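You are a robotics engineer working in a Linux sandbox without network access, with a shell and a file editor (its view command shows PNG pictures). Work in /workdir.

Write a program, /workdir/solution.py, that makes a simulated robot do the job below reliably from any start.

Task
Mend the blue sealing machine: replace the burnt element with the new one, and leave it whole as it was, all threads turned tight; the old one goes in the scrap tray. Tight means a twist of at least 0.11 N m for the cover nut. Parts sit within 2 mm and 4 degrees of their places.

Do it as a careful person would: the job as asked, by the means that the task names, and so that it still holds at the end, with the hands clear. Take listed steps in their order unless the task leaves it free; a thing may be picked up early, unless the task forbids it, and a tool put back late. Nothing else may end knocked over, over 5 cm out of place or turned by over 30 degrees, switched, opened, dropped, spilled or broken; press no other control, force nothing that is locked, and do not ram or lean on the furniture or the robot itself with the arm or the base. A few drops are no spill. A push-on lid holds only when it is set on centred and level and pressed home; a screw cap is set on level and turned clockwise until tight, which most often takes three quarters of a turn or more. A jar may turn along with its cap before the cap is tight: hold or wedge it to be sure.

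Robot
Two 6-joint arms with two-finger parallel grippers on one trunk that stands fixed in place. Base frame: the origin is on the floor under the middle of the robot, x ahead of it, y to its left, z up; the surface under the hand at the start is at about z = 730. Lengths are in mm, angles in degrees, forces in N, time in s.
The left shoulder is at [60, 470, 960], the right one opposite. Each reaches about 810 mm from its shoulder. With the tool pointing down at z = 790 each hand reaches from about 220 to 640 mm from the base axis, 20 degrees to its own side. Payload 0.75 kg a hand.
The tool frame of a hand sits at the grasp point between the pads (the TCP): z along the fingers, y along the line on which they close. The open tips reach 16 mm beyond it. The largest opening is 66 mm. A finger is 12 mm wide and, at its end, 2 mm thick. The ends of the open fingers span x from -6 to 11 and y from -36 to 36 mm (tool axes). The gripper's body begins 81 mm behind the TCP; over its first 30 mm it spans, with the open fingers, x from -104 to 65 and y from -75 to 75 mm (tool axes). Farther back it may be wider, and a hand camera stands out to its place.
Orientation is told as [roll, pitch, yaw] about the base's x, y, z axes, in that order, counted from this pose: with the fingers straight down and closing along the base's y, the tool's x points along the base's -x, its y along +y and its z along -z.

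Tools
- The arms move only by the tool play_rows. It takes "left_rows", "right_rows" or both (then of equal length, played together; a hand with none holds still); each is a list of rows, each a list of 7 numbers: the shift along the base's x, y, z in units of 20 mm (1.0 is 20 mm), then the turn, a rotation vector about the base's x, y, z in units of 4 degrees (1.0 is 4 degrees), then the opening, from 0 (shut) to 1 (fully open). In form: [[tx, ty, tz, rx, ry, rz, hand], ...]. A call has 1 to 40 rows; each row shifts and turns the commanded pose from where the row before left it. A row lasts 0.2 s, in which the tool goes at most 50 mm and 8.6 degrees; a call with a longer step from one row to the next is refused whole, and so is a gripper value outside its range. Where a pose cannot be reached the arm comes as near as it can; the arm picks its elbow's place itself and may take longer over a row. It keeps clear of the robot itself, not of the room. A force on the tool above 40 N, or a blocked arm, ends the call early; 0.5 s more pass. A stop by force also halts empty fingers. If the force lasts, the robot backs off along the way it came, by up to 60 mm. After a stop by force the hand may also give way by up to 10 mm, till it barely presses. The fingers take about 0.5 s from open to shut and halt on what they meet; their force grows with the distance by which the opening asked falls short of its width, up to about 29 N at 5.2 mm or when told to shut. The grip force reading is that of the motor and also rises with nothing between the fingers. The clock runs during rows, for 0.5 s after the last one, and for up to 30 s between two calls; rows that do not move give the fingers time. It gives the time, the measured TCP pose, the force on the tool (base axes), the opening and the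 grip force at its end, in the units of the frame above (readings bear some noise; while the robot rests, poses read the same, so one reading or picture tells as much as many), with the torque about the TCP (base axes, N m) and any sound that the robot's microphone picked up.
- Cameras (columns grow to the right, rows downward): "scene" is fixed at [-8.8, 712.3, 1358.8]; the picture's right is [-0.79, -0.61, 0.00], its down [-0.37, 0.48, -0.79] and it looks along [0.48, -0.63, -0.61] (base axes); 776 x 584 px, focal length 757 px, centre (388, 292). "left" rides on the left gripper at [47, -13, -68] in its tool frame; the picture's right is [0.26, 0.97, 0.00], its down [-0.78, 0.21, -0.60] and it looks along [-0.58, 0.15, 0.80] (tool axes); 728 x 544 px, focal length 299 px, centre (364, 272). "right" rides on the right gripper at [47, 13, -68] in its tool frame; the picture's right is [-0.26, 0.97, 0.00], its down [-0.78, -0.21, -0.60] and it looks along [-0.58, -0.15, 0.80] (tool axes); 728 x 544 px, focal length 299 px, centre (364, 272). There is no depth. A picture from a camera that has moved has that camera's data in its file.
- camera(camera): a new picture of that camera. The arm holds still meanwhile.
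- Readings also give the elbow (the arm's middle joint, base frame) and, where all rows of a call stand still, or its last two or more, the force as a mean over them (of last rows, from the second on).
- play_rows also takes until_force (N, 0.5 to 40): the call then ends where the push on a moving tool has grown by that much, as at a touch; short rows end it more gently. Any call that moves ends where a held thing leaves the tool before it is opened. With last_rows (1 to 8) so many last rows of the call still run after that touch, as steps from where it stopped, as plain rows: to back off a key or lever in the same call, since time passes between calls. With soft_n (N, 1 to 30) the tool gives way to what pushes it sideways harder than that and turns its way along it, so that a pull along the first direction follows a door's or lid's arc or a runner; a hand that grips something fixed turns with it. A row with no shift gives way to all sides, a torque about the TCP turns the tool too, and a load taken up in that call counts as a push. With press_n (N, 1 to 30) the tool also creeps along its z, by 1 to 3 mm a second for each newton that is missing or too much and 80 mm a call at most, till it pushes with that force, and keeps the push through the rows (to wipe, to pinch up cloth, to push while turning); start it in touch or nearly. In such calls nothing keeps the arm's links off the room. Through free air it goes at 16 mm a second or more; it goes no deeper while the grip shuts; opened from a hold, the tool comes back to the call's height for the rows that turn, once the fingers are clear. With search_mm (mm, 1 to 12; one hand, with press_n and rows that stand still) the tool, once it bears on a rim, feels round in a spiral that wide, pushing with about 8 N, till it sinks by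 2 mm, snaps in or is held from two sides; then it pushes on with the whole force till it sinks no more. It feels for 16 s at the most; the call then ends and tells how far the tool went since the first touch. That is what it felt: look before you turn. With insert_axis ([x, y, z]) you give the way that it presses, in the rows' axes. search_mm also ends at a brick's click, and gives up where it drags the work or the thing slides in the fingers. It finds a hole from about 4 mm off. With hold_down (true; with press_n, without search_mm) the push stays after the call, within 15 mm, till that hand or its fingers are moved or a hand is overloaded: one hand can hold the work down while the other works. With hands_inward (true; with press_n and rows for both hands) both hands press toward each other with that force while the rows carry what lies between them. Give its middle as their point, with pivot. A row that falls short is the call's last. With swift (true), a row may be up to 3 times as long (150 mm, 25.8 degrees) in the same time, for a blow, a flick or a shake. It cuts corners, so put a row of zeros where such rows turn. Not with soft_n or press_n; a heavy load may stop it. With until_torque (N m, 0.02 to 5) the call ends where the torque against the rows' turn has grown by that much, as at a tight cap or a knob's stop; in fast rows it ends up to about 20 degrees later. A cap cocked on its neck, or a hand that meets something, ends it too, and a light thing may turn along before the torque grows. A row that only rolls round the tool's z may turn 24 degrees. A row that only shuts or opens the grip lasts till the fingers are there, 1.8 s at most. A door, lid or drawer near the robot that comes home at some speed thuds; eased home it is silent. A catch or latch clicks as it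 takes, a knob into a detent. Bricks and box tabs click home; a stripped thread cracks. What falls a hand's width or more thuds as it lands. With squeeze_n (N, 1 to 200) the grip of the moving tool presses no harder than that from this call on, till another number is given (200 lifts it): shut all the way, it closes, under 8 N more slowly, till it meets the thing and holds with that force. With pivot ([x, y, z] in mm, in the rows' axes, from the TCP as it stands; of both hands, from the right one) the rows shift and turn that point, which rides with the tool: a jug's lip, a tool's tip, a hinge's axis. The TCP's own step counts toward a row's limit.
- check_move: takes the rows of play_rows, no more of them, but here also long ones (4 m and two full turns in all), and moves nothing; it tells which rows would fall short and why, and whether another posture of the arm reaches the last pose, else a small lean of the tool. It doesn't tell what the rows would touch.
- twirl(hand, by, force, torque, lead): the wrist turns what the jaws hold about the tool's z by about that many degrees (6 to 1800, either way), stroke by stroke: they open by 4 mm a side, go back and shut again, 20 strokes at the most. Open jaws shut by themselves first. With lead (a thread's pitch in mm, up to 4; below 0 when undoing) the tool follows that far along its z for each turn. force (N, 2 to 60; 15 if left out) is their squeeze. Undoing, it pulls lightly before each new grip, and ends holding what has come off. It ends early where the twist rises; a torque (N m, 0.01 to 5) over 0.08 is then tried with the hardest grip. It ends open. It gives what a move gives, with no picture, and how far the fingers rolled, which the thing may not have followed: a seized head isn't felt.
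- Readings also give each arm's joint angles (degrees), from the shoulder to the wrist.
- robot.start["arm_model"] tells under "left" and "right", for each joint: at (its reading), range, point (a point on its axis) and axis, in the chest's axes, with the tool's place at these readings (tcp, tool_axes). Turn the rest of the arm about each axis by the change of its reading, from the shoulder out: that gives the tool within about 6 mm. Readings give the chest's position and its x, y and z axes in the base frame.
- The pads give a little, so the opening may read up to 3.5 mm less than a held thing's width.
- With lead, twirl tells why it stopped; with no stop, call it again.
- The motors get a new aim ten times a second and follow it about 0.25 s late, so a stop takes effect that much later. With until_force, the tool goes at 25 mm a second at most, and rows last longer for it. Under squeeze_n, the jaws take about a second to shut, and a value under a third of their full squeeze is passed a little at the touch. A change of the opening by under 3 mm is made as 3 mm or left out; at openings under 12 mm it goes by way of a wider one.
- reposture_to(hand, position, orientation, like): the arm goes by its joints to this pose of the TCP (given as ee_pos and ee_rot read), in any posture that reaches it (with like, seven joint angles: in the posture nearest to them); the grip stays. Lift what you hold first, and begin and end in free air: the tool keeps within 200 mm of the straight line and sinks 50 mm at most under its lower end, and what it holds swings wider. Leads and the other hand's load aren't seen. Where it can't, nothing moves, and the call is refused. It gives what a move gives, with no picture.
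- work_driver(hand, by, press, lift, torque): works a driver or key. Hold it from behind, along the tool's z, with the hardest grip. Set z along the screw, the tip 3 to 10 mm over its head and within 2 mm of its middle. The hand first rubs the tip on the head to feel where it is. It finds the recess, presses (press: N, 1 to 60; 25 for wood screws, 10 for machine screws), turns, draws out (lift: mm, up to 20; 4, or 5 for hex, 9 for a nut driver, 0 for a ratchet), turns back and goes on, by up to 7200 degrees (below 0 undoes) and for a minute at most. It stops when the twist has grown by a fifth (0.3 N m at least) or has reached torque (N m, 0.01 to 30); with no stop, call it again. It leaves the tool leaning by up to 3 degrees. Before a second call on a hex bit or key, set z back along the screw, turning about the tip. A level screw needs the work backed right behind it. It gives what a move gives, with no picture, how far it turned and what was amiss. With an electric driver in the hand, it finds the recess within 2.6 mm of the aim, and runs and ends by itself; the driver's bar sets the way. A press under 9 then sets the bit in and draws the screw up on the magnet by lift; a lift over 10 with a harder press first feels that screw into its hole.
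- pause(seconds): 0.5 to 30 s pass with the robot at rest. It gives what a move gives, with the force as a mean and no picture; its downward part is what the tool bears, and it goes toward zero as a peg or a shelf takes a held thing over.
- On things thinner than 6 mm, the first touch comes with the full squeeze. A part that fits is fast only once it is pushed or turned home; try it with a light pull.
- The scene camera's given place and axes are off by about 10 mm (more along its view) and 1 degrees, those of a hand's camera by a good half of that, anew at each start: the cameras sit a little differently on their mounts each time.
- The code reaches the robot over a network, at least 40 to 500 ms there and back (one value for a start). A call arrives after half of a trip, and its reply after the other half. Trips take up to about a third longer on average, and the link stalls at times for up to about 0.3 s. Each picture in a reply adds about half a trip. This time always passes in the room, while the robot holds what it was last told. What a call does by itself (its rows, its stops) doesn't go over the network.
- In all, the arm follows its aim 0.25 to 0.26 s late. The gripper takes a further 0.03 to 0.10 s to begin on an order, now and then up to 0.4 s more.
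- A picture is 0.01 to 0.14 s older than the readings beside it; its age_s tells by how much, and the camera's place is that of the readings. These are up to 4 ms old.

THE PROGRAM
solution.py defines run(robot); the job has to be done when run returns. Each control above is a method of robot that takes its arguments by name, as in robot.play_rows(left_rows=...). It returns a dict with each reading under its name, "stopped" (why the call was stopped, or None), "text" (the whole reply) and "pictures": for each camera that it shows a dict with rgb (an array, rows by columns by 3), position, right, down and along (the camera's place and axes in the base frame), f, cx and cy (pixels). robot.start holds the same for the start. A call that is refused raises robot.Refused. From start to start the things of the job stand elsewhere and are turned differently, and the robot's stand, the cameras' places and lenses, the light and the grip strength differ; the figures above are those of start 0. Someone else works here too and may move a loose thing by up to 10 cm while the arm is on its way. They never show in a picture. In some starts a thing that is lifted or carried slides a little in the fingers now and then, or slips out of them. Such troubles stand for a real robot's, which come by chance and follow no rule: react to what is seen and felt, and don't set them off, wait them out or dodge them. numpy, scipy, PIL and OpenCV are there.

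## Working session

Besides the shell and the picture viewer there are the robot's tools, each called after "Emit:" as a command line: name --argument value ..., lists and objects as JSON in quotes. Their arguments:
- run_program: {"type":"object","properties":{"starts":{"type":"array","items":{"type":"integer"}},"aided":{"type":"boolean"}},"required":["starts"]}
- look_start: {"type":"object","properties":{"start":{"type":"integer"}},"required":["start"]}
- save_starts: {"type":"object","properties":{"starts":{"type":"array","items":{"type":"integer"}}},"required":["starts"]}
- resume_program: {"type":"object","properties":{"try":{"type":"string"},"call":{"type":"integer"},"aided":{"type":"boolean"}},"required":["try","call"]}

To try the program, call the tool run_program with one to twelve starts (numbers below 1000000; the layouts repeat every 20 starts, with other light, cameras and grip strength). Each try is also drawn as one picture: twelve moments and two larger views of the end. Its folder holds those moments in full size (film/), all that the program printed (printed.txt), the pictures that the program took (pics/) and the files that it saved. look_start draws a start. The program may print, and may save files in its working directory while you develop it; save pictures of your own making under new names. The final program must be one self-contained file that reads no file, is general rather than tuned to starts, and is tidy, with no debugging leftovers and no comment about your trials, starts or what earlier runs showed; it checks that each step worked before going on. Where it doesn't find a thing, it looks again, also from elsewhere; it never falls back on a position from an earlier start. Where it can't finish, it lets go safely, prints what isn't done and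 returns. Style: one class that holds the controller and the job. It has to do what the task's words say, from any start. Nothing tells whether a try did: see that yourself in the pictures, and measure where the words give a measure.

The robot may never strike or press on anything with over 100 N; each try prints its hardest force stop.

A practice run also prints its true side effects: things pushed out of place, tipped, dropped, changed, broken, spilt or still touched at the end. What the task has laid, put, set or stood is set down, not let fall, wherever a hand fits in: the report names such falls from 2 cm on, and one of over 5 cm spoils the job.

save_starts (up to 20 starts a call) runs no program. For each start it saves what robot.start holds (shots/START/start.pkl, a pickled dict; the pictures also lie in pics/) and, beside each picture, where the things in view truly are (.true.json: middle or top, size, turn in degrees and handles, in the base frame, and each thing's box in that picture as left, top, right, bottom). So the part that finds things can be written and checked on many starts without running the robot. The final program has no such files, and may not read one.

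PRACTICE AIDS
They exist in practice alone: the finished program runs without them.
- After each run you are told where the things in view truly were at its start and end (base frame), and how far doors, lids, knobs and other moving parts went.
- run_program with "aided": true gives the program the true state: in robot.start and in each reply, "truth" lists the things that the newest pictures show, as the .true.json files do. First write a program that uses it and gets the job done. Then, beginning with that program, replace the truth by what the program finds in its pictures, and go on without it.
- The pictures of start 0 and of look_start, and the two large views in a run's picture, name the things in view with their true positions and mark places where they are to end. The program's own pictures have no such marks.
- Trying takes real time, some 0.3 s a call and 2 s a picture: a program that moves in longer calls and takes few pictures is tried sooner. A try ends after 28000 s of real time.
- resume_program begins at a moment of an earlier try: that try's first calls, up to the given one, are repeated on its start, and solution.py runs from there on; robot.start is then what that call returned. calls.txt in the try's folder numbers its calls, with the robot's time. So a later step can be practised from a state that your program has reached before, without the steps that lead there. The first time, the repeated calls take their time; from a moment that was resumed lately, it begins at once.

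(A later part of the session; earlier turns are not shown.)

```bash
cd /workdir; cat dev/model.py; cat dev/debug.py; cat dev/lk.py
```

```text
# The sealer's frame lies on the work board under the middle of its body, y away from the hinge, z up.
# A part's frame lies in the middle of its underside, y along its length.
BOARD_Z = 740.0
DECK, PLATE, BED, STRIP = 57.0, 59.0, 63.0, 67.0
RIDGE_TOP, STUD_TOP, POST_TOP = 70.0, 71.5, 75.0
THREAD, PITCH = 6.0, 1.0
STUDS = [(-28.0, 42.0), (28.0, -42.0)]
POSTS = [(0.0, 88.0), (0.0, -88.0)]
NUTS, CAPS, ELEMENTS = ("nut 1", "nut 2"), ("cap 1", "cap 2"), ("old element", "new element")
OLD, NEW = ELEMENTS
HOMES = {**{nut: frame((*stud, PLATE)) for nut, stud in zip(NUTS, STUDS)},
         **{cap: frame((*post, STRIP)) for cap, post in zip(CAPS, POSTS)},
         "cover": frame((0, 0, DECK)), OLD: frame((0, 0, BED)), NEW: frame((0, 0, BED))}

BODY = box((-40, -135, 0), (40, 135, DECK), 4)
EYELETS = [lathe([(5.75, 3.9), (5.75, 4)], post, 24) for post in POSTS]
TIP = 16.0
FINGER_END = np.array([(-2.15, 0.26, TIP), (7.75, 0.26, TIP), (8.15, 1.5, TIP), (-2.15, 1.5, TIP),
                       (-5.45, 0.26, -14), (10.25, 0.26, -14), (14.45, 13.75, -14), (-5.45, 13.75, -14)])
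FINGER_ROOT = np.array([*FINGER_END[4:], (-20, 0.26, -60), (15, 0.26, -60), (27, 36, -45), (-11, 36, -45)])
FINGER_LINK = np.array(box((-14, 8, -70), (12, 62, -24)))
FINGERS = {"finger 0": -1, "finger 1": 1}
SHAPES = {
    "sealer": [
        solid(BODY, "blue", lambda x, y, z: (z > 8) & (abs(y) > 75)),
        solid(BODY, "blue", lambda x, y, z: (z > 8) & (abs(y) <= 75), hides=False, under=("cover",)),
        solid(box((-21, -137, DECK), (21, -115, 109))),
        solid(box((-16, -385, 86), (16, -115, 110))),
        solid(box((-51, -102, 18), (-40, -78, 42))),
        solid(box((-4.3, -98, BED - 1), (4.3, 98, BED)), "not blue", under=ELEMENTS),
        *(solid(lathe([(2.4, BED), (2.4, 72), (1.3, POST_TOP)], post, 20), "brown", lambda x, y, z: z > BED + 1,
                under=ELEMENTS, spacing=1) for post in POSTS),
        *(solid(lathe([(3, DECK), (3, STUD_TOP - 0.7), (2.3, STUD_TOP)], stud, 20), "not blue",
                lambda x, y, z: z > DECK + 3, under=("cover",), spacing=1) for stud in STUDS)],
    "nut": [solid(lathe([(10.75, 4.8), (11.15, 5.3), (11.15, 16.3), (10.75, 17)]), "dark"),
            solid(lathe([(3.1, 16.9), (3.1, 17)], sides=20), "dark", hides=False, spacing=1)],
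    "cap": [solid(lathe([(7.65, 0), (7.97, 13.7), (7.1, 15)]), "red")],
    "cover": [
        solid(box((-38, -70, 0), (38, 70, 2)), "grey", lambda x, y, z: (abs(x) > 13) & (abs(x) < 35)),
        solid(box((-38, -70, 0), (38, 70, 2)), "grey", lambda x, y, z: abs(x) > 37, hides=False, under=("cover",)),
        solid(box((-11, -70, 2), (11, 70, RIDGE_TOP - DECK)), "brown", lambda x, y, z: (z > 12.9) & (abs(y) < 69)),
        *(solid(lathe([(3.8, 0.9), (3.8, 1.1)], stud, 24), "not grey", hides=False, under=("cover",), spacing=1)
          for stud in STUDS)],
    "old": [solid(box((-7, -98, 0), (7, 98, 4)), "dark", under=(OLD,)),
            *(solid(eyelet, "yellow", hides=False, under=CAPS, spacing=1) for eyelet in EYELETS)],
    "new": [solid(box((-7, -98, 0), (7, 98, 4)), "grey"),
            *(solid(eyelet, "brown", hides=False, under=CAPS, spacing=1) for eyelet in EYELETS)],
    "tray": [solid([p for x in (-30, 30) for y in (-115, 115) for p in lathe([(10, 0), (10, 22)], (x, y), 16)],
                   "yellow", lambda x, y, z: z > 21, hides=False)],
    **{finger: [solid(FINGER_END * (1, side, 1), "dark", lambda x, y, z: (z > -13.9) & ((x > 0) | (abs(y) < 0.3))),
                solid(FINGER_ROOT * (1, side, 1)), solid(FINGER_LINK * (1, side, 1))] for finger, side in FINGERS.items()},
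}
MARKS = {
    "whole sealer": [("blue", dots((-30, -18, 18, 30), (-105, -85, 80, 95, 110, 125), DECK)),
                     ("blue", dots((-12, 12), (-135, -150, -165, -180), 100)),
                     ("not blue", dots((-20, 0, 20), (-50, -25, 0, 25, 50), 65) + dots((0,), (230, 260), 65)),
                     ("red", dots((0,), (-88, 88), 78))],
    "sealer": [("blue", dots((-34, -20, 20, 34), (-108, -90, 80, 104, 128), DECK)), ("not blue", rim(50, 145, DECK))],
    "nut": [("grey", lathe([(7, 17)], sides=12)), ("not grey", lathe([(21, 17)], sides=16))],
    "cap": [("red", lathe([(4, 15)], sides=8)), ("not red", lathe([(17, 15)], sides=16))],
    "cover": [("grey", dots((-33, -18, 18, 33), range(-64, 65, 16), 2)), ("not grey", rim(45, 77, 2)),
              ("brown", dots((-6, 6), range(-64, 65, 16), 13))],
    "old": [("not wood", dots((-3, 3), range(-75, 76, 15), 4)), ("not grey", rim(13, 105, 4)),
            ("yellow", dots((-4, 4), (-88, 88), 4))],
    "new": [("grey", dots((-3, 3), range(-75, 76, 15), 4)), ("not grey", dots((-13, 13), range(-90, 91, 20), 4)),
            ("grey", dots((-3, 3), (-78, 78), 4)), ("not grey", dots((-3, 3), (-104, -88, 88, 104), 4))],
    "tray": [("yellow", rim(32, 117, 20)), ("not yellow", rim(50, 135, 20))],
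}
WOOD = np.array([168.0, 148.0, 112.0])

# For each kind of part: the grasp point in its frame, its width and the opening to come with.
GRIPS = {"nut": ((2, 0, 22), 22.5, 32), "cap": ((0, 0, 19), 16, 27), "cover": ((0, 0, 21), 22, 34),
         "old": ((0, 0, 13.5), 14, 26), "new": ((0, 48, 13.5), 14, 26)}
# Heights of a part's underside: where it meets the tips of its pins, and where it comes to rest on them.
SEATS = {"nut": (STUD_TOP - 0.8, PLATE + THREAD), "cap": (POST_TOP, STRIP), "cover": (STUD_TOP, DECK), "new": (POST_TOP, BED)}
TRAVEL_Z = 145.0
REACH = (260.0, 560.0)

# The arm: which of the seven readings are joints, and per joint its dead band (degrees),
# the lead that bears the arm's weight (degrees) and its stiffness (N m a radian).
DOWN = np.diag([-1.0, 1.0, -1.0])
JOINTS = [0, 1, 3, 4, 5, 6]
FRICTION = np.array([0.22, 0.65, 0.35, 0.25, 0.12, 0.42])
SAG = np.array([0.0, -0.68, -0.5, 0.0, 0.0, 0.0])
STIFFNESS = np.array([43.0, 265.0, 250.0, 10.0, 37.0, 10.4])
WRIST = np.eye(6)[5]
STILL = np.zeros(6)


def kind(name):
    return name if name in SHAPES else name.split()[0]


def upright(position, yaw=0.0):
    """Pose of the tool pointing straight down."""
    return flat(position, yaw) @ frame(axes=DOWN)


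def finger_points():
    """Points over the outside of one finger."""
    return np.vstack([corners[:4] + share * (corners[4:] - corners[:4])
                      for corners in (FINGER_END, FINGER_ROOT) for share in np.linspace(0, 1, 9)])


PALM = np.array(dots(np.linspace(-104, 65, 12), np.linspace(-75, 75, 11), -81))
FOOTPRINTS = {"sealer": (40, 135), "nut": (12, 12), "cap": (8, 8), "cover": (38, 70), "old": (7, 98),
              "new": (7, 98), "tray": (40, 125)}

# How far a body may be from where it is believed to be: mm along, and degrees about, its own axes.
LEVEL = (0, 0, 1.2, 0.3, 0.3, 0)
SLID = (2.5, 2.5, 0, 0, 0, 1.0)
LOOSE = {"nut": (3, 3, 0.3, 0, 0, 0), "cap": (3, 3, 0.3, 0, 0, 0), "cover": (3, 3, 0.3, 0, 0, 1.5),
         "old": (3, 3, 1, 0, 0, 1.5), "new": (3, 3, 1, 0, 0, 1.5), "tray": (4, 4, 0.3, 0, 0, 2)}
HELD = {"nut": (2, 0.3, 1, 0, 0, 0), "cap": (2, 0.3, 1, 0, 0, 0), "cover": (0.5, 2, 1, 1, 0.3, 0.5),
        "new": (0.5, 2, 1, 1, 0.3, 0.5)}
SLIPPED = {"nut": (5, 0, 4, 0, 4, 0), "cap": (5, 0, 4, 0, 4, 0), "cover": (0, 5, 4, 4, 0, 0), "new": (0, 5, 3, 4, 0, 0)}
SEATED = {"nut": (0, 0, 2, 0, 0, 0), "cap": (0.3, 0.3, 2, 0, 0, 0), "cover": (1, 1, 1, 0.5, 0.5, 0.6),
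          "new": (0.4, 0.4, 1, 1, 0, 0.2)}
HELD["old"], SLIPPED["old"] = HELD["new"], SLIPPED["new"]
STROKE, TIGHT = 334.0, 0.12
STEPS = [("calibrate", ""), ("locate", "tray"), ("locate", NEW), *(("park", name) for name in (*NUTS, "cover", *CAPS)),
         ("scrap", OLD), *(("fit", name) for name in (NEW, *CAPS, "cover")),
         *((step, nut) for nut in NUTS for step in ("fit", "tighten")), ("inspect", "sealer")]
LOOKOUTS = [(-90, 60), (-10, 240), (-110, -330), (-110, -130), (-110, 260), (70, 100), (70, -150)]


import os as _os
import pickle as _pickle
import traceback as _traceback
from PIL import Image as _Image
np.set_printoptions(precision=2, suppress=True, linewidth=200)
_log = None


def log(*a):
    global _log
    _log = _log or open("log.txt", "w", buffering=1)
    print(*a, file=_log)


class Counted:
    def __init__(self, robot, calls=0):
        self._robot, self.calls, self.start, self.Refused = robot, calls, robot.start, robot.Refused
        self.truth = {}

    def __getattr__(self, name):
        def call(**k):
            self.calls += 1
            reply = getattr(self._robot, name)(**k)
            if reply.get("truth"):
                self.truth = reply["truth"]
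            skip = ("stops so far", "t:", "left_", "right_", "chest", "left joints", "right joints")
            text = " | ".join(l for l in reply["text"].split("\n") if l.strip() and not l.startswith(skip))
            if text and name != "camera":
                log(f"   [{self.calls}] {text[:300]}")
            return reply
        return call


def draw(view, bodies, placed, scale=2):
    image = cv2.resize(view["rgb"], None, fx=scale, fy=scale, interpolation=cv2.INTER_CUBIC).clip(0, 255).astype(np.uint8)
    scene = [(s, p) for b, p in zip(bodies, placed) for s in b]
    for shape, pose in scene:
        if shape["colour"]:
            for p in outline(view, shape, pose, scene)[1]:
                cv2.circle(image, tuple(np.rint(((p + .5) * scale - .5) * 16).astype(int)), 10, (0, 255, 0), -1, cv2.LINE_AA, 4)
    return image


class Dev(Mender):
    shots = 0
    trace = False

    def __init__(self, robot, state=None):
        if state is None:
            super().__init__(Counted(robot))
        else:
            d = _pickle.load(open("/workdir/runs/" + state + ".pkl", "rb"))
            self.__dict__.update(d["state"])
            self.robot = Counted(robot, d.get("calls", 0))
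            Dev.shots = d.get("shots", 0)

    def truth(self, name):
        return [t["centre"] + [t["yaw"], t["tilt"]] for t in self.robot.truth if name in t["name"] and "yaw" in t and "centre" in t]

    def say(self, tag=""):
        tool = self.where("tool")
        rel = inverse(self.where("sealer")) @ tool
        log(f"{tag} [{self.robot.calls}] t={self.now['t']} p={rel[:3, 3]} yaw={yaw_of(rel):.1f} tilt={np.degrees(rel[:2, 2])} F={self.sense('contact_force')} M={self.sense('moment')} w={self.sense('width')} g={self.sense('gripper_force')} lag={self.aim - self.angles - SAG}")

    def steer(self, aims, rest=2, **options):
        stopped = super().steer(aims, rest, **options)
        if "sealer" in self.poses and hasattr(self, "angles"):
            self.say("      .")
        return stopped

    def state(self):
        state = {k: v for k, v in self.__dict__.items() if k not in ("robot", "now", "replies")}
        state["replies"] = ""
        state["now"] = {k: v for k, v in self.now.items() if k not in ("pictures", "truth")}
        return state

    def dump(self, name, **more):
        _pickle.dump({"state": self.state(), "calls": self.robot.calls, "shots": Dev.shots, **more}, open(name + ".pkl", "wb"))

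    def checkpoint(self, name):
        self.dump(name)
        log("== checkpoint", name, self.robot.calls, self.now["t"])

    def keep(self, view, **more):
        Dev.shots += 1
        slim = {k: v for k, v in view.items() if k not in ("rgb", "soft")}
        jpg = cv2.imencode(".jpg", view["rgb"].clip(0, 255).astype(np.uint8), [cv2.IMWRITE_JPEG_QUALITY, 96, cv2.IMWRITE_JPEG_SAMPLING_FACTOR, cv2.IMWRITE_JPEG_SAMPLING_FACTOR_444])[1]
        self.dump(f"look{Dev.shots:03d}", view=slim, jpg=jpg, truth=self.robot.truth, **more)

    def debug(self, view, doubts, bodies, placed, x, covariance, shares, lengths):
        self.keep(view, doubts=doubts, x=x, placed=placed)
        steps = x.reshape(-1, 6)
        log(f"look {Dev.shots} [{self.robot.calls}]", " ".join(f"{n}:{shares[n]:.2f}{s[np.array(doubts[n]) > 0]}" for n, s in zip(doubts, steps)), f"len={lengths[:, 0].sum():.0f}")

    def debug_spot(self, name, view, best):
        self.keep(view, spot=(name, best))
        log(f"spot {Dev.shots} [{self.robot.calls}] {name} {best[0]:.2f}", best[1] is not None and (best[1][:3, 3], yaw_of(best[1])))

    def debug_insert(self, name):
        log("   insert", self.off_home(name))

    def truths(self):
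        short = {"new element": "new", "non-stick cover": "cover", "terminal cap": "cap", "cover nut": "nut", "burnt element": "old", "blue sealing machine": "sealer", "scrap tray": "tray"}
        return " ".join(f"{short[t['name']]}({','.join(str(int(v)) for v in t['centre'])};{t['yaw']:.0f};{t['tilt']:.0f})" for t in self.robot.truth if t["name"] in short and "yaw" in t and "centre" in t)

    def debug_mishap(self, mishap):
        self.mishaps = getattr(self, "mishaps", 0) + 1
        log("== MISHAP", self.todo[0], repr(mishap), " <- ".join(f.name for f in _traceback.extract_tb(mishap.__traceback__)[::-1]))
        print(f"mishap t={self.now['t']:.0f} call {self.robot.calls}", self.todo[0], mishap)
        self.checkpoint(f"mishap{self.mishaps}")

    def debug_step(self):
        step, name = STEPS[len(STEPS) - len(self.todo) - 1]
        log("   truth", self.truths())
        self.checkpoint((step + "_" + name).replace(" ", "").rstrip("_"))

    def see_nut(self, nut):
        super().see_nut(nut)
        log(f"   rise {self.rise(nut):.2f}", self.truth("cover nut"), self.truth("blue"))

    def wrench(self, nut, by, pace, **options):
        result = super().wrench(nut, by, pace, **options)
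        log("   wrench", by, result, apply(inverse(self.where("tool")), self.where(nut)[:3, 3]))
        return result
# offline helper: load looks, redraw, refit
import sys, pickle, glob
for _f in ('vis','model','job','debug'): exec(open(f'/workdir/dev/{_f}.py').read())
from PIL import Image
def log(*a): print(*a)
def load(run,k):
    run=glob.glob(f'/workdir/runs/{run}')[0]
    d=pickle.load(open(f'{run}/look{k:03d}.pkl','rb'))
    rgb=cv2.imdecode(d['jpg'],1).astype(np.float32); d['view'].update(rgb=rgb,soft=cv2.GaussianBlur(rgb,(0,0),1.2))
    m=Mender.__new__(Mender); m.__dict__.update(d['state']); d['m']=m
    return d
def render(d,scale=1):
    m=d['m']
    if 'spot' in d:
        name,(score,pose)=d['spot']
        im=draw(d['view'],[SHAPES[kind(name)]],[inverse(m.where('camera'))@pose],scale) if pose is not None else draw(d['view'],[],[],scale)
    else:
        im=draw(d['view'],[m.shapes(n,m.owner(n,d['doubts'])) for n in m.bodies()],d['placed'],scale)
    cv2.putText(im,str(d['shots']),(8,im.shape[0]-10),0,.8,(255,255,0),2)
    return im
def save(ims,cols,f='/tmp/a.png',sc=1):
    ims=[cv2.resize(i,None,fx=sc,fy=sc,interpolation=cv2.INTER_AREA) for i in ims] if sc!=1 else ims
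    h=max(i.shape[0] for i in ims);w=max(i.shape[1] for i in ims)
    W=np.zeros((h*((len(ims)+cols-1)//cols),w*cols,3),np.uint8)
    for j,i in enumerate(ims): W[j//cols*h:j//cols*h+i.shape[0],j%cols*w:j%cols*w+i.shape[1]]=i
    Image.fromarray(W).save(f)
if __name__=='__main__':
    # lk.py cols scale [crop=x0,y0,x1,y1] run:k,k,k ...
    cols,sc=int(sys.argv[1]),float(sys.argv[2]); ims=[]; crop=None
    for a in sys.argv[3:]:
        if a.startswith('crop='): crop=list(map(int,a[5:].split(','))); continue
        run,ks=a.split(':')
        for k in ks.split(','):
            s=max(1,int(np.ceil(sc))); d=load(run,int(k)); im=render(d,s)
            if crop: im=im[crop[1]*s:crop[3]*s,crop[0]*s:crop[2]*s].copy(); cv2.putText(im,k,(8,im.shape[0]-10),0,.8,(255,255,0),2)
            ims.append(im)
    save(ims,cols,sc=sc/s)
```

```bash
cd /workdir; sed -n 1,420p dev/job.py
```

```text
class Mender:
    """Replaces the sealer's element with one arm, guided by that arm's hand camera.

    Poses form a tree: each body has a pose in its carrier, which is the board, the sealer or the tool.
    """

    def __init__(self, robot):
        self.robot = robot
        self.now = dict(robot.start)
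        self.opening = 66.0
        self.replies = ""
        self.todo = list(STEPS)
        self.offsets = np.zeros(6)
        self.gains = np.ones(3, np.float32)
        self.level = np.eye(4)
        self.poses = {"board": np.eye(4), "sealer": np.eye(4)}
        self.carriers = {"sealer": "board", "camera": "tool", **dict.fromkeys(FINGERS, "tool")}
        for name in (*NUTS, *CAPS, "cover", OLD):
            self.poses[name], self.carriers[name] = HOMES[name], "sealer"

    # ---- where things are ----

    def layout(self, steps=None):
        """The poses of the tool and of all bodies in the board's frame, each after its trial step."""
        steps = steps or {}
        local = {name: pose @ nudge(steps[name]) if name in steps else pose for name, pose in self.poses.items()}
        tool = self.forward(self.angles + self.offsets + steps.get("joints", 0))[0]
        placed = {"board": np.eye(4), "tool": inverse(local["board"]) @ tool}
        for name, carrier in self.carriers.items():
            placed[name] = placed[carrier] @ local[name]
        return placed

    def where(self, name):
        return self.layout()[name]

    def attach(self, name, carrier, pose=None):
        pose = self.where(name) if pose is None else pose
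        self.poses[name], self.carriers[name] = inverse(self.where(carrier)) @ pose, carrier

    def bodies(self):
        return [name for name in self.carriers if name != "camera"]

    def holding(self):
        return next((name for name in HOMES if self.carriers.get(name) == "tool"), None)

    def over(self, point, yaw=0.0):
        """The tool pointing down at a point of the sealer's frame."""
        return self.where("sealer") @ upright(point, yaw)

    # ---- the arm ----

    def use_hand(self, hand):
        self.hand, self.spin = hand, 1 if hand == "left" else -1
        model = self.robot.start["arm_model"][hand]
        chest = np.array(self.robot.start["chest position"])
        self.rest = np.array(model["at"])[JOINTS]
        self.pivots = np.array(model["point"])[JOINTS] + chest
        self.axes = unit(np.array(model["axis"])[JOINTS])
        self.home = frame(model["tcp"] + chest, Rotation.from_matrix(np.array(model["tool_axes"]).T).as_matrix())
        mount = Rotation.from_euler("ZYX", (90 - 14.85 * self.spin, 0, -36.62), degrees=True)
        self.poses["camera"] = frame((47.5, -12.5 * self.spin, -68), mount.as_matrix())
        self.read()
        self.aim, self.lag = self.angles + SAG, STILL

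    def forward(self, angles):
        """The tool's pose in the base frame at these joint angles, and the joints' axes and pivots."""
        pose, axes, pivots = np.eye(4), [], []
        for axis, pivot, rotation in zip(self.axes, self.pivots, turn(self.axes * (angles - self.rest)[:, None])):
            axes.append(pose[:3, :3] @ axis)
            pivots.append(apply(pose, pivot))
            pose = pose @ frame(pivot - rotation @ pivot, rotation)
        return pose @ self.home, np.array(axes), np.array(pivots)

    def jacobian(self, angles):
        pose, axes, pivots = self.forward(angles)
        return np.vstack([np.radians(np.cross(axes, pose[:3, 3] - pivots).T), axes.T])

    def solve(self, pose, angles):
        for _ in range(60):
            change = np.linalg.solve(self.jacobian(angles), gap(self.forward(angles)[0], pose))
            angles = angles + change * min(1, 15 / max(np.abs(change).max(), 1e-9))
            if np.abs(change).max() < 1e-4:
                return angles
        raise RuntimeError("a pose is out of reach")

    def angles_for(self, pose, near):
        """The joint readings at which the tool truly has this pose on the board."""
        angles = self.solve(self.poses["board"] @ pose, near + self.offsets) - self.offsets
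        return angles - WRIST * 360 * np.round(angles[5] / 360)

    def radius(self, places):
        """Level distance of places on the board from the shoulder."""
        return np.linalg.norm(places[..., :2] - apply(inverse(self.poses["board"]), self.pivots[0])[:2], axis=-1)

    def within_reach(self, pose):
        shoulder = apply(inverse(self.poses["board"]), self.pivots[0])
        radius = self.radius(pose[:3, 3])
        return frame((pose[:3, 3] - shoulder) * (1, 1, 0) * (np.clip(radius, *REACH) / radius - 1)) @ pose

    def sense(self, reading):
        return self.now[f"{self.hand}_{reading}"]

    def read(self):
        axes = Rotation.from_euler("xyz", self.sense("ee_rot"), degrees=True).as_matrix() @ DOWN
        self.angles = self.solve(frame(self.sense("ee_pos"), axes), np.array(self.sense("joint angles"))[JOINTS])
        for finger, side in FINGERS.items():
            self.poses[finger] = frame((0, side * self.sense("width") / 2, 0))

    def steer(self, aims, rest=2, **options):
        """Commands these joint angles, a row each; tells why the robot stopped, if it did."""
        poses = [self.forward(aim)[0] for aim in [self.aim, *aims]]
        steps = [gap(a, b) for a, b in zip(poses, poses[1:])] + [STILL] * rest
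        rows = [[*(step / (20, 20, 20, 4, 4, 4)).tolist(), self.opening / 66] for step in steps]
        bias, self.aim = self.aim - self.angles - self.lag, [self.aim, *aims][-1]
        for first in range(0, len(rows), 40):
            self.now.update(self.robot.play_rows(**{self.hand + "_rows": rows[first:first + 40]}, **options))
            self.replies += self.now["text"]
            self.read()
            if self.now["stopped"]:
                self.aim, bias = self.angles, SAG
                break
        self.lag = np.clip(self.aim - self.angles - bias, -FRICTION, FRICTION)
        return self.now["stopped"]

    def follow(self, path, **options):
        """Drives the joints along a path, leading each one by its dead band."""
        bias, lag, aims = self.aim - self.angles - self.lag, self.lag, []
        for last, angles in zip([self.angles, *path], path):
            change = angles - last
            lag = lag + (np.sign(change) * FRICTION - lag) * np.minimum(np.abs(change) / 0.06, 1)
            aims.append(angles + bias + lag)
        stopped = self.steer(aims, **options)
        if not stopped:
            self.lag = np.clip(lag + path[-1] - self.angles, -FRICTION, FRICTION)
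        return stopped

    def path_through(self, poses, pace):
        """Joint angles for straight moves of the tool through poses, at most about pace mm a row."""
        path, start = [self.angles], self.where("tool")
        for pose in poses:
            first = end = path[-1]
            for share in (0.25, 0.5, 0.75, 1.0):
                end = self.angles_for(between(start, pose, share), end)
            if abs(end[5]) > 172:
                end[5] = np.sign(end[5]) * 172
            step = gap(start, pose)
            swing = abs(end[0] - first[0]) + abs(end[5] - first[5]) + np.linalg.norm(step[3:5])
            count = int(np.ceil(1.4 * max(np.linalg.norm(step[:3]) / pace, swing / 6.5, 0.1)))
            for t in np.arange(1, count + 1) / count:
                share = t - np.sin(2 * np.pi * t) / (4 * np.pi)
                angles = self.angles_for(between(start, pose, share), path[-1])
                path.append(np.r_[angles[:5], first[5] + share * (end[5] - first[5])])
            start = pose
        return path[1:]

    def move(self, *poses, pace=25.0):
        """A move through free air."""
        stopped = self.follow(self.path_through(poses, pace))
        self.aim = self.angles + SAG + np.clip(self.aim - self.angles - SAG, -FRICTION - 0.2, FRICTION + 0.2)
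        if stopped:
            raise RuntimeError(f"a move was stopped: {stopped}")

    def reach(self, pose, pace=3.0, **options):
        """A move that may meet something: the soft joints then press by what is left of the way."""
        return self.follow(self.path_through([pose], pace), **options)

    def press(self, force):
        """Leads the joints so that the tool pushes down with about this force; 0 lets it rest."""
        lead = self.jacobian(self.angles)[2] * -force * np.degrees(1) ** 2 / 1000 / STIFFNESS
        self.steer([self.angles + SAG + lead])
        self.lag = np.clip(self.aim - self.angles - SAG, -FRICTION, FRICTION)

    def roll(self, by, pace=22.0, **options):
        """Turns the wrist alone; above 0 is anticlockwise from above."""
        count = int(np.ceil(abs(by) / pace))
        return self.steer([self.aim + WRIST * self.spin * by * (k + 1) / count for k in range(count)], **options)

    def settle(self, pose, within=(1, 1, 1), tries=4):
        """Moves again and again until the tool is at a pose, to within so many mm along its own axes."""
        for _ in range(tries):
            miss = gap(np.eye(4), inverse(pose) @ self.where("tool"))
            if (np.abs(miss) < (*within, 0.8, 0.8, 0.8)).all():
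                return
            self.move(pose)

    def travel(self, pose, opening=None):
        """Goes up, across above everything on the board, and down to a pose."""
        start = self.where("tool")
        if np.linalg.norm(gap(start, pose) * (1, 1, 0, 1, 1, 1)) < 12 and opening is None:
            return self.move(pose)
        up, across = (raised(end, max(TRAVEL_Z - end[2, 3], 0)) for end in (start, pose))
        if opening is not None and opening != self.opening:
            if start[2, 3] < TRAVEL_Z - 15:
                self.move(up)
            self.opening = opening
        self.move(up, across, pose)

    def grip(self, opening, squeeze=None):
        self.opening = opening
        self.steer([], rest=3, **({"squeeze_n": squeeze} if squeeze else {}))

    def clearance(self, pose, opening, but):
        """The least distance between the hand at a pose and the bodies round it."""
        finger = finger_points() + (0, opening / 2, 0)
        points, layout = apply(pose, np.vstack([PALM, finger, finger * (1, -1, 1)])), self.layout()
        return min((apply(inverse(layout[name]), points) @ shape["planes"][:, :3].T + shape["planes"][:, 3]).max(1).min()
                   for name in self.bodies() if name != but and self.carriers[name] != "tool"
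                   for shape in SHAPES[kind(name)] if shape["hides"])

    # ---- seeing ----

    def picture(self, camera=None):
        camera = camera or self.hand
        return self.as_view(self.robot.camera(camera=camera)["pictures"][camera])

    def as_view(self, picture):
        axes = Rotation.from_matrix(np.array([picture[key] for key in ("right", "down", "along")]).T).as_matrix()
        rgb = picture["rgb"].astype(np.float32) * self.gains
        return {"rgb": rgb, "soft": cv2.GaussianBlur(rgb, (0, 0), 1.2), "pose": frame(picture["position"], axes),
                "f": picture["f"], "centre": np.array([picture["cx"], picture["cy"]]) - 0.5,
                "size": np.array(rgb.shape[1::-1])}

    def owner(self, name, doubts):
        """The doubted pose that a body's outline tells about, if any."""
        if name in doubts:
            return name
        if name in FINGERS:
            return "camera" if "camera" in doubts else None
        return "sealer" if self.carriers[name] == "sealer" and "sealer" in doubts else None

    def shapes(self, name, wanted):
        """A body's shapes; those whose outlines are not wanted, or are covered, only hide others."""
        mounted = {part for part, carrier in self.carriers.items() if carrier == "sealer"}
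        if name != "sealer" and name not in mounted:
            mounted = set()
        return [shape if wanted and not mounted.intersection(shape["under"]) else {**shape, "colour": None}
                for shape in SHAPES[kind(name)]]

    def fit_view(self, view, doubts, covariance=None, reaches=(6, 4, 3)):
        """Steps for the doubted poses that fit a hand picture, their covariance, and the share of outline found."""
        names = self.bodies()
        owners = [self.owner(name, doubts) for name in names]
        bodies = [self.shapes(name, owner) for name, owner in zip(names, owners)]

        def poses(x, which=names):
            layout = self.layout(dict(zip(doubts, x.reshape(-1, 6))))
            back = inverse(layout["camera"])
            return [back @ layout[name] for name in which]

        start = np.zeros((len(doubts), 6))
        for index, name in enumerate(doubts):
            if name in names:
                placed = poses(start)
                scene = [(shape, pose) for body, pose in zip(bodies, placed) for shape in body]
                own = [(shape, pose) for body, pose, owner in zip(bodies, placed, owners) if owner == name
                       for shape in body if shape["colour"]]
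                start[index] = best_step(view, own, scene, placed[names.index(name)], doubts[name])
        if covariance is None:
            covariance = np.diag(np.maximum(np.ravel(list(doubts.values())), 1e-3) ** 2)
        x, covariance, lengths = fit(view, bodies, poses, start.ravel(), covariance, reaches)
        shares = {}
        for name in doubts:
            expected, found = lengths[[owner == name for owner in owners]].sum(0)
            shares[name] = found / max(expected, 120 if name == "sealer" else 12)
        self.debug(view, doubts, bodies, poses(x), x, covariance, shares, lengths)
        return dict(zip(doubts, x.reshape(-1, 6))), covariance, shares

    def debug(self, *arguments):
        pass

    def look(self, name="sealer", doubt=None, view=None):
        """Corrects the pose of a body from a hand picture, and tells whether that body shows.

        The sealer's pose is corrected with it, unless the body lies apart on the board.
        """
        doubts = {"board": LEVEL, "sealer": SLID}
        if name != "sealer" or doubt:
            doubts[name] = doubt or (HELD if self.carriers[name] == "tool" else LOOSE)[kind(name)]
        self.poses["board"] = self.level
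        steps, _, self.shares = self.fit_view(view or self.picture(), doubts)
        shown = {body for body, share in self.shares.items()
                 if share > 0.45 and (body == name or self.carriers[name] != "board")}
        for body in shown | ({"board"} if shown else set()):
            self.poses[body] = self.poses[body] @ nudge(steps[body])
        return name in shown

    def spacing(self, places, but):
        """Level distance of places from the nearest of the other things."""
        layout, points = self.layout(), np.dstack([places, np.zeros(places.shape[:2])])
        return np.min([(np.abs(apply(inverse(layout[name]), points)[..., :2]) - FOOTPRINTS[kind(name)]).max(-1)
                       for name in self.bodies() if name not in but and self.carriers[name] != "tool"], axis=0)

    def match(self, view, marks, places, height, yaws):
        layout = self.layout()
        screens = [(shape, inverse(layout["camera"]) @ layout[finger]) for finger in FINGERS for shape in SHAPES[finger]]
        return match_marks(view, layout["camera"], marks, places, height, yaws, screens)

    def spot(self, name, view, centre, radius):
        """The best match of a loose thing round a place, as its score and its pose."""
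        places = grid_around(centre, radius, 2.0 if name in (*ELEMENTS, *NUTS, *CAPS) else 3.0)
        yaws = [0] if kind(name) in ("nut", "cap") else np.arange(-90, 90, 2)
        if name == "sealer":
            yaws = yaw_of(self.where(name)) + np.arange(-44, 45, 2)
        riders = [other for other in self.carriers if name == "sealer" and self.carriers[other] == name]
        vacant = self.spacing(places, (name, "tray", *riders)) > 0 if name != "sealer" else 1
        best = (0.0, None)
        for height in (0, 14) if name == NEW else (0,):
            scores = self.match(view, MARKS[kind(name)], places, height, yaws) * vacant
            k, i, j = np.unravel_index(np.argmax(scores), scores.shape)
            if scores[k, i, j] > best[0]:
                best = (scores[k, i, j], flat((*places[i, j], height), yaws[k]))
        self.debug_spot(name, view, best)
        return best

    def debug_spot(self, *arguments):
        pass

    def view_from(self, place, height):
        """A picture from above a place on the board; empty fingers are opened for it."""
        pose = upright((place[0] + 10, place[1], height), yaw_of(self.where("sealer")))
        self.travel(self.within_reach(pose), None if self.holding() else 66.0)
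        return self.picture()

    def lookouts(self):
        return apply(self.where("sealer"), [(x, y, 0) for x, y in LOOKOUTS])

    def locate(self, name):
        """Finds a loose thing: first where it was, then all over the board."""
        if name in self.carriers:
            pose = self.where(name)
            if self.look(name, view=self.view_from(pose[:3, 3], TRAVEL_Z if name != "tray" else 190)):
                return
        places = [self.where(name)[:3, 3]] if name in self.carriers else []
        for place in [*places, *self.lookouts()]:
            view = self.view_from(place, 220)
            score, pose = self.spot(name, view, self.where("tool")[:3, 3], 260)
            if score > 0.5:
                view = self.view_from(pose[:3, 3], 190 if name in ("sealer", "tray") else TRAVEL_Z)
                score, pose = self.spot(name, view, pose[:3, 3], 60)
            if score > 0.6:
                self.attach(name, "board", pose)
                if self.look(name, view=view):
                    return
        raise RuntimeError(f"the {name} was not found")

    def find_room(self, name):
        """A bare place on the board where a part can be set down and taken up again."""
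        half, yaw = np.array(FOOTPRINTS[kind(name)]), yaw_of(self.where("sealer"))
        x, y = half + (10, 10) if name == "cover" else (22, 26)
        marks = [("wood", dots(np.linspace(-x, x, 9), np.linspace(-y, y, 13), 0))]
        lookouts = self.lookouts()[1 if name == "cover" else 0:]
        for lookout in lookouts[self.radius(lookouts) < REACH[1]]:
            view = self.view_from(lookout, 220)
            self.look(view=view)
            places = grid_around(lookout, 150, 3.0)
            good = self.match(view, marks, places, 0, [yaw])[0] > 0.93
            good &= (self.radius(places) > REACH[0]) & (self.radius(places) < REACH[1])
            room = np.min([self.spacing(places + apply(flat((0, 0, 0), yaw), corner)[:2], [name])
                           for corner in rim(*half, 0)], axis=0)
            good &= room > 20
            nearest = np.argsort(np.linalg.norm(places[good] - lookout[:2], axis=1))
            for place in places[good][nearest]:
                pose = flat((*place, 0), yaw)
                if self.clearance(self.grasps(name, pose)[0], GRIPS[kind(name)][2], name) > 8:
                    return pose
        raise RuntimeError(f"there is no room for the {name}")

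    def sight_sealer(self, view, centre, radius):
        """A rough pose of the whole sealer in the base frame, or None."""
        places, yaws = grid_around(centre, radius, 4.0), np.arange(0, 360, 3)
        scores = match_marks(view, view["pose"], MARKS["whole sealer"], places, BOARD_Z, yaws)
        k, i, j = np.unravel_index(np.argmax(scores), scores.shape)
        return scores[k, i, j], flat((*places[i, j], BOARD_Z), yaws[k])

    def calibrate(self):
        """Finds the sealer, and learns the joints' offsets and the camera's mount from several looks at it."""
        score, self.poses["board"] = self.sight_sealer(self.picture("scene"), (400, 0), 400)
        hand, idle = ("left", "right") if self.poses["board"][1, 3] > 0 else ("right", "left")
        self.use_hand(idle)
        self.move(inverse(self.poses["board"]) @ upright((330, 470 * self.spin, 1040)))
        self.use_hand(hand)
        self.move(upright((0, 0, 210), 0 if abs(yaw_of(self.poses["board"])) < 90 else 180))
        view = self.picture()
        score, self.poses["board"] = self.sight_sealer(view, self.poses["board"][:3, 3], 100)
        tool = inverse(self.poses["camera"])
        fingers = [(SHAPES[finger][0], tool @ self.poses[finger]) for finger in FINGERS]
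        step = best_step(view, fingers, [], tool, (4, 4, 8, 0, 0, 0))
        self.poses["camera"] = nudge(-step) @ self.poses["camera"]
        doubts = {"joints": (1.5, 1.5, 1.5, 3, 3, 3), "camera": (4, 4, 6, 0.4, 0.4, 0.4),
                  "board": (25, 25, 5, 0.3, 0.3, 5), "cover": (0.7, 0.7, 0, 0, 0, 0.4), "sealer": STILL}
        covariance = np.diag(np.maximum(np.ravel(list(doubts.values())), 1e-3) ** 2)
        reaches = (30, 24, 16, 10, 6, 4, 3)
        for stand in (None, (0, 0, 150, 0, 66), (0, -20, 150, 80, 30), (-10, 0, 150, 170, 50), (0, 40, 140, -90, 20),
                      (-50, 110, 160, -40, 66), (-50, -90, 160, 20, 40), (0, 0, 130, 0, 66)):
            if stand:
                before, self.opening = self.angles, stand[4]
                self.move(upright(stand[:3], stand[3]))
                covariance[:6, :6] += np.eye(6) * (0.02 + 0.006 * np.abs(self.angles - before)[:5].max()) ** 2
                view, reaches = self.picture(), (16, 10, 6, 4, 3, 3)
            steps, covariance, shares = self.fit_view(view, doubts, covariance, reaches)
            self.offsets = self.offsets + steps.pop("joints")
            for name, step in steps.items():
                self.poses[name] = self.poses[name] @ nudge(step)
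            if not stand:
                beside = apply(inverse(self.where("camera")), dots((-70, -60, 80, 90), range(-60, 160, 10), 0))
                wood = np.median(pixels_at(view["soft"], project(view, beside)[None])[0], axis=0)
                self.gains = (WOOD / wood / np.mean(WOOD / wood)).astype(np.float32)
        self.level = self.poses["board"]

    # ---- handling parts ----

    def grasps(self, name, pose):
        """The tool poses that grip a part lying at this pose, the handiest first."""
        point = GRIPS[kind(name)][0]
        if kind(name) in ("nut", "cap"):
            yaw = yaw_of(self.where("sealer"))
            return [upright(apply(pose, point), yaw + extra) for extra in (0, -90, 90, -45, 45, 180)]
        return [flat(pose[:3, 3], yaw_of(pose) + extra) @ upright(point, -90) for extra in (0, 180)]
```

```bash
cd /workdir; sed -n 421,900p dev/job.py
```

```text
    def best_grasp(self, name, pose):
        """Which grasp to use: the first that has room and keeps the wrist off its stops."""
        def merit(grasp):
            wrist = self.angles_for(grasp, self.angles * (1 - WRIST))[5]
            return min(self.clearance(grasp, GRIPS[kind(name)][2], name), 2.5) - 100 * (abs(wrist) > 165)
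        return int(np.argmax([merit(grasp) for grasp in self.grasps(name, pose)]))

    def pick(self, name):
        if self.holding() == name:
            return
        _, width, opening = GRIPS[kind(name)]
        guide = "sealer" if self.carriers[name] == "sealer" else name
        self.locate(guide)
        which = self.best_grasp(name, self.where(name))

        def grasp():
            return self.grasps(name, self.where(name))[which]

        self.travel(raised(grasp(), 25), opening)
        for height in (14, 0):
            if not self.look(guide) and self.shares[guide] < 0.25:
                raise RuntimeError(f"the {guide} is not where it was")
            if height or grasp()[2, 3] > TIP + 1:
                self.settle(raised(grasp(), height), (1, 1, 1.5 if height else 1), tries=3)
            else:
                self.reach(grasp())
                self.press(4)
        self.look(guide)
        pose = self.where(name)
        self.grip(0, 200)
        if not width - 3.5 < self.sense("width") < width + 1.5:
            raise RuntimeError(f"the fingers missed the {name}")
        tool = self.where("tool")
        self.attach(name, "tool", flat(pose[:3, 3], yaw_of(tool) + (0 if name in NUTS + CAPS else 90)))
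        self.poses[name][1, 3] = 0
        self.move(*(raised(tool, height) for height in (4, 9, 16)), pace=3)
        self.check_hold()

    def dropped(self):
        """Tells whether the held part has left the fingers; it is then expected under them."""
        name = self.holding()
        if name and self.sense("width") < GRIPS[kind(name)][1] - 4:
            self.attach(name, "board", flat(self.where(name)[:3, 3] * (1, 1, 0), yaw_of(self.where(name))))
            return True
        return False

    def check_hold(self):
        if self.dropped():
            raise RuntimeError("a part slipped out of the fingers")

    def look_in_hand(self, name):
        """Sees how the held part sits in the fingers."""
        self.check_hold()
        view = self.picture()
        return self.look(name, view=view) or self.look(name, SLIPPED[kind(name)], view)

    def carrying(self, name, pose):
        """The tool pose that brings the held part to a pose."""
        return pose @ inverse(self.poses[name])

    def put(self, name, pose):
        self.travel(raised(self.carrying(name, pose), 15))
        self.look_in_hand(name)
        tool = self.carrying(name, pose)
        tool = raised(tool, max(pose[2, 3] + TIP - tool[2, 3], 0))
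        self.settle(raised(tool, 6), (2, 2, 1.5), tries=2)
        self.check_hold()
        self.reach(raised(tool, -2))
        if gap(tool, self.where("tool"))[2] > 4:
            raise RuntimeError(f"something is in the way of the {name}")
        self.release(name, "board", pose)

    def release(self, name, carrier, pose):
        self.press(0)
        self.grip(GRIPS[kind(name)][2])
        self.attach(name, carrier, pose)
        self.move(raised(self.where("tool"), 22), pace=8)

    def seat_pose(self, name, height, shift=(0, 0)):
        """The tool pose that holds a part over its place on the sealer, its underside at a height."""
        yaw = -90 if name == CAPS[1] else 0
        return self.carrying(name, self.where("sealer") @ flat((*(HOMES[name][:2, 3] + shift), height), yaw))

    def off_home(self, name):
        """How far a part is from its place on the sealer."""
        return (inverse(self.where("sealer")) @ self.where(name))[:3, 3] - HOMES[name][:3, 3]

    def insert(self, name):
        """Sets the held part on its pins: a light touch, then nudges until they slip into its holes."""
        entry, seat = SEATS[kind(name)]

        def height():
            return self.off_home(name)[2] + HOMES[name][2, 3]

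        self.travel(self.seat_pose(name, entry + 12))
        for attempt in range(10):
            self.look_in_hand(name)
            shift = apply(flat((0, 0, 0), 137.5 * attempt), (0.7 * np.sqrt(attempt), 0, 0))[:2]
            self.settle(self.seat_pose(name, entry + 3, shift), (1.3, 1.3, 2.5), tries=3)
            self.reach(self.seat_pose(name, entry - 4, shift), pace=2)
            for _ in range(6):
                self.check_hold()
                self.debug_insert(name)
                if height() < entry - 3.2:
                    self.reach(self.seat_pose(name, seat - 1.5, self.off_home(name)[:2]), pace=2)
                    if height() < seat + 2:
                        return
                else:
                    self.reach(self.seat_pose(name, height() - 1.2, shift), pace=2)
            self.press(0)
            self.move(raised(self.where("tool"), entry + 9 - height()), pace=3)
        raise RuntimeError(f"the {name} does not go on")

    def debug_insert(self, *arguments):
        pass

    # ---- the nuts ----

    def rise(self, nut):
        return self.off_home(nut)[2]

    def nut_grasp(self, nut, yaw=0.0, deep=False):
        """The tool round a nut on its stud: clear of the cover's ridge, or deep with the nut amid the pads."""
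        tips = PLATE + 8 if deep else max(RIDGE_TOP + 1.3, PLATE + self.rise(nut) + 7)
        return self.over((*HOMES[nut][:2, 3], tips + TIP), yaw) @ frame((-2.3 if deep else -1.0, 0, 0))

    def off_axis(self, nut):
        return np.linalg.norm(gap(self.where("tool"), self.where(nut))[:2])

    def wrist_for(self, pose):
        return self.angles_for(pose, self.angles * (1 - WRIST))[5]

    def straddle(self, nut, pose):
        """Brings the open fingers round a nut: from above, unless they are there already."""
        swing = self.spin * (self.wrist_for(pose) - self.angles[5])
        if abs(swing) > 95:
            self.roll(swing)
        if self.off_axis(nut) > 3 and gap(pose, self.where("tool"))[2] > 8:
            self.settle(raised(pose, self.where(nut)[2, 3] + 21 + TIP - pose[2, 3]), (2, 1.5, 2))
        self.settle(pose, (1.1, 1.5, 1), tries=6)

    def let_nut_go(self, nut, opening):
        """Opens the fingers; if they have crept off the nut's axis, lifts them clear of it."""
        self.press(0)
        self.grip(opening)
        if self.off_axis(nut) > 4.5:
            self.move(raised(self.where("tool"), 18), pace=8)

    def see_nut(self, nut):
        """Looks at a nut between the open fingers, and so at how high it stands."""
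        self.roll(self.spin * (self.wrist_for(self.nut_grasp(nut)) - self.angles[5]))
        if self.look(nut, (0, 0, 1, 0, 0, 0)):
            return
        self.locate("sealer")
        self.travel(raised(self.nut_grasp(nut), 15), 30.0)
        if not self.look(nut, (0, 0, 3, 0, 0, 0)):
            raise RuntimeError(f"the {nut} is not on its stud")

    def stroke(self, nut, by, behind):
        """Spins a free nut. The grip is light, so that the sealer is not dragged, but firmer if the nut is behind."""
        yaw = -self.spin * self.wrist_for(self.nut_grasp(nut)) - by / 2
        self.straddle(nut, self.nut_grasp(nut, yaw))
        self.grip(0, 8 + 5 * float(np.clip(behind - 1, 0, 2)))
        self.press(5.5)
        self.roll(by)
        self.let_nut_go(nut, 30.0)
        self.see_nut(nut)

    def wrench(self, nut, by, pace, **options):
        """Turns a nut a little with the hardest grip; tells whether the torque stopped it."""
        self.straddle(nut, self.nut_grasp(nut, -by / 2, deep=True))
        self.grip(0, 200)
        if self.sense("width") < GRIPS["nut"][1] - 3.5:
            raise RuntimeError(f"the fingers missed the {nut}")
        self.press(0)
        stopped = self.roll(by, pace, **options)
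        self.let_nut_go(nut, 27.0)
        return "torque" in (stopped or "")

    def go_to_nut(self, nut):
        self.locate("sealer")
        self.travel(raised(self.nut_grasp(nut), 15), 30.0)
        self.see_nut(nut)

    def unscrew(self, nut):
        self.go_to_nut(nut)
        spun = self.rise(nut) - 0.6
        if spun < 1:
            self.wrench(nut, 70, 6)
            self.move(self.nut_grasp(nut))
            self.grip(30.0)
            spun = 0
        for _ in range(12):
            self.stroke(nut, STROKE, spun - self.rise(nut))
            spun += 0.9 * PITCH
            if spun > THREAD and self.rise(nut) > THREAD - (0.7 if spun > THREAD + 1 else 0):
                return
        raise RuntimeError(f"the {nut} does not come loose")

    def tighten(self, nut):
        """Spins a nut down to just above its seat, then turns it till the torque rises and the pads slip."""
        if np.linalg.norm(gap(self.where("tool"), self.nut_grasp(nut))[:3]) > 8:
            self.go_to_nut(nut)
        expected = self.rise(nut)
        while self.rise(nut) > 1.3:
            if expected < -4:
                raise RuntimeError(f"the {nut} does not go down")
            self.stroke(nut, -min(STROKE, 360 * (self.rise(nut) - 0.8) / PITCH), self.rise(nut) - max(expected, 1))
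            expected -= 0.9 * PITCH
        self.grip(27.0)
        if not any(self.wrench(nut, -80, 3, until_torque=TIGHT) for _ in range(9)):
            raise RuntimeError(f"the {nut} does not get tight")
        for _ in range(2):
            self.wrench(nut, -24, 1)
        self.move(raised(self.where("tool"), 20), pace=8)
        self.check_home(nut)

    # ---- the job ----

    def check_home(self, name):
        """Looks from above whether a part sits in its place."""
        self.attach(name, "sealer", self.where("sealer") @ HOMES[name])
        view = self.view_from(apply(self.where("sealer"), HOMES[name][:3, 3] * (0, 0.5, 0)), 140)
        seen = self.look(name, SEATED[kind(name)], view)
        if not seen or abs(self.off_home(name)[2]) > 2:
            raise RuntimeError(f"the {name} does not sit in its place")

    def park(self, name):
        room = self.find_room(name)
        if name in NUTS and self.carriers[name] == "sealer":
            self.unscrew(name)
        self.pick(name)
        self.put(name, room)
        if not self.look(name):
            self.locate(name)

    def scrap(self, name):
        self.locate("tray")
        self.pick(name)
        self.locate("tray")
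        self.put(name, self.where("tray") @ frame((0, 0, 4)))
        self.locate("tray")
        self.locate(name)
        ends = apply(inverse(self.where("tray")) @ self.where(name), dots((0,), (-98, 98), 0))
        if (np.abs(ends) > (36, 125, 9)).any():
            raise RuntimeError(f"the {name} is not in the tray")

    def fit(self, name):
        if name == "cover" and not self.holding():
            self.travel(self.over((0, 20, 135), -90), 66.0)
            if not self.look():
                self.locate("sealer")
        self.pick(name)
        self.replies = ""
        self.insert(name)
        if name in CAPS:
            for force in (14, 20, 26):
                self.press(force)
                if "snap" in self.replies:
                    break
        if name in NUTS:
            self.let_nut_go(name, 30.0)
            self.attach(name, "sealer", self.where("sealer") @ raised(HOMES[name], THREAD))
            self.see_nut(name)
        else:
            self.release(name, "sealer", self.where("sealer") @ HOMES[name])
            self.check_home(name)

    def inspect(self, name):
        self.locate(name)

    def recover(self):
        """After a mishap: lets go of anything fixed, and lifts the hand clear."""
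        self.dropped()
        self.press(0)
        if not self.holding() and self.opening == 0:
            self.grip(min(self.sense("width") + 8, 66))
        tool = self.where("tool")
        self.reach(raised(tool, max(TRAVEL_Z - tool[2, 3], 0)), pace=10)
        self.dropped()

    def attempt(self, step, name):
        for left in (2, 1, 0):
            try:
                return getattr(self, step)(*([name] if name else []))
            except (RuntimeError, self.robot.Refused, np.linalg.LinAlgError) as mishap:
                self.debug_mishap(mishap)
                if not left:
                    raise RuntimeError(str(mishap)) from mishap
                self.recover()

    def debug_mishap(self, *arguments):
        pass

    def run(self):
        try:
            while self.todo:
                self.attempt(*self.todo[0])
                self.todo.pop(0)
                self.debug_step()
        except RuntimeError as mishap:
            print(f"Stopped: {mishap}. Not done:", "; ".join(f"{step} {name}" for step, name in self.todo))
            return
        self.move(upright((-20, 0, 240)))
        print("The sealer is mended.")

    def debug_step(self, *arguments):
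        pass
```

```bash
cd /workdir/runs; nproc; free -g; df -h . | tail -1; ls -d 03* 029*; for r in 030_start1 030_start8; do ls -l --time-style=full-iso $r | awk '{print $7, $9}' | sort | sed -n '2,4p;$p'; done; ls 030_start8 | grep -v look; du -sh 030_start1; grep -E "^==|heard|stopped" 030_start8/log.txt | tail -20
```

```text
2
               total        used        free      shared  buff/cache   available
Mem:               3           0           3           0           0           3
Swap:              0           0           0
/dev/vda        252G  2.9G   79G   4% /
029_start12
030_start1
030_start8
00:00:00.000000000 calls.txt
00:00:00.000000000 film.png
06:53:08.733447128 solution.py
07:14:44.674340483 film
00:00:00.000000000 calls.txt
00:00:00.000000000 film.png
06:53:09.413711887 solution.py
07:08:10.710326084 film
calibrate.pkl
calls.txt
film
film.png
fit_cap1.pkl
fit_cap2.pkl
fit_newelement.pkl
locate_newelement.pkl
locate_tray.pkl
log.txt
mishap1.pkl
mishap2.pkl
mishap3.pkl
park_cap1.pkl
park_cap2.pkl
park_cover.pkl
park_nut1.pkl
park_nut2.pkl
pics
printed.txt
scrap_oldelement.pkl
solution.py
83M	030_start1
== checkpoint park_nut1 135 258.8
== checkpoint park_nut2 243 451.7
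== checkpoint park_cover 267 500.7
   [284] heard: pop
== checkpoint park_cap1 292 542.4
   [305] heard: pop
== checkpoint park_cap2 313 580.1
== checkpoint scrap_oldelement 345 645.3
== checkpoint fit_newelement 370 694.7
   [388] heard: snap
== checkpoint fit_cap1 394 731.2
   [411] heard: snap
== checkpoint fit_cap2 418 774.8
   [434] stopped in row 32 (right hand): the held thing left the tool; the commanded pose is now the measured one
== MISHAP ('fit', 'cover') RuntimeError('a move was stopped: stopped in row 32 (right hand): the held thing left the tool; the commanded pose is now the measured one') move <- travel <- insert <- fit <- attempt
== checkpoint mishap1 434 818.1
== MISHAP ('fit', 'cover') RuntimeError('the sealer was not found') locate <- fit <- attempt
== checkpoint mishap2 473 890.7
== MISHAP ('fit', 'cover') RuntimeError('the sealer was not found') locate <- fit <- attempt
== checkpoint mishap3 511 968.7
```

```bash
cd /workdir/runs; cat 030_start8/calls.txt | sed -n 420,445p | cut -c1-200; grep -E "^==" 030_start1/log.txt; cat 030_start8/printed.txt | tail -30
```

```text
420 781.6 s camera
421 790.5 s play_rows
422 792.8 s play_rows
423 793.0 s camera
424 799.8 s play_rows
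425 800.0 s camera
426 801.4 s play_rows
427 801.6 s camera
428 803.0 s play_rows
429 804.3 s play_rows
430 805.6 s play_rows
431 805.7 s camera
432 807.4 s play_rows
433 810.2 s play_rows
434 818.1 s play_rows
435 819.4 s play_rows
436 820.9 s play_rows
437 822.3 s play_rows
438 824.6 s play_rows
439 824.8 s camera
440 830.6 s play_rows
441 830.8 s camera
442 833.5 s play_rows
443 833.6 s camera
444 835.7 s play_rows
445 835.9 s camera
== checkpoint calibrate 19 46.7
== checkpoint locate_tray 27 66.1
== checkpoint locate_newelement 31 74.3
== checkpoint park_nut1 130 247.2
== checkpoint park_nut2 245 447.5
== checkpoint park_cover 266 486.8
== checkpoint park_cap1 289 526.7
== checkpoint park_cap2 314 567.5
== checkpoint scrap_oldelement 343 626.1
== checkpoint fit_newelement 367 672.6
== checkpoint fit_cap1 391 707.2
== MISHAP ('fit', 'cap 2') RuntimeError('the cap 2 is not where it was') pick <- fit <- attempt
== checkpoint mishap1 395 713.4
== checkpoint fit_cap2 427 767.7
== checkpoint fit_cover 466 839.6
== checkpoint fit_nut1 489 870.5
== checkpoint tighten_nut1 582 1041.9
== checkpoint fit_nut2 607 1076.9
== checkpoint tighten_nut2 714 1301.1
== checkpoint inspect_sealer 716 1303.2
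mishap t=818 call 434 ('fit', 'cover') a move was stopped: stopped in row 32 (right hand): the held thing left the tool; the commanded pose is now the measured one
mishap t=891 call 473 ('fit', 'cover') the sealer was not found
mishap t=969 call 511 ('fit', 'cover') the sealer was not found
Stopped: the sealer was not found. Not done: fit cover; fit nut 1; tighten nut 1; fit nut 2; tighten nut 2; inspect sealer
```

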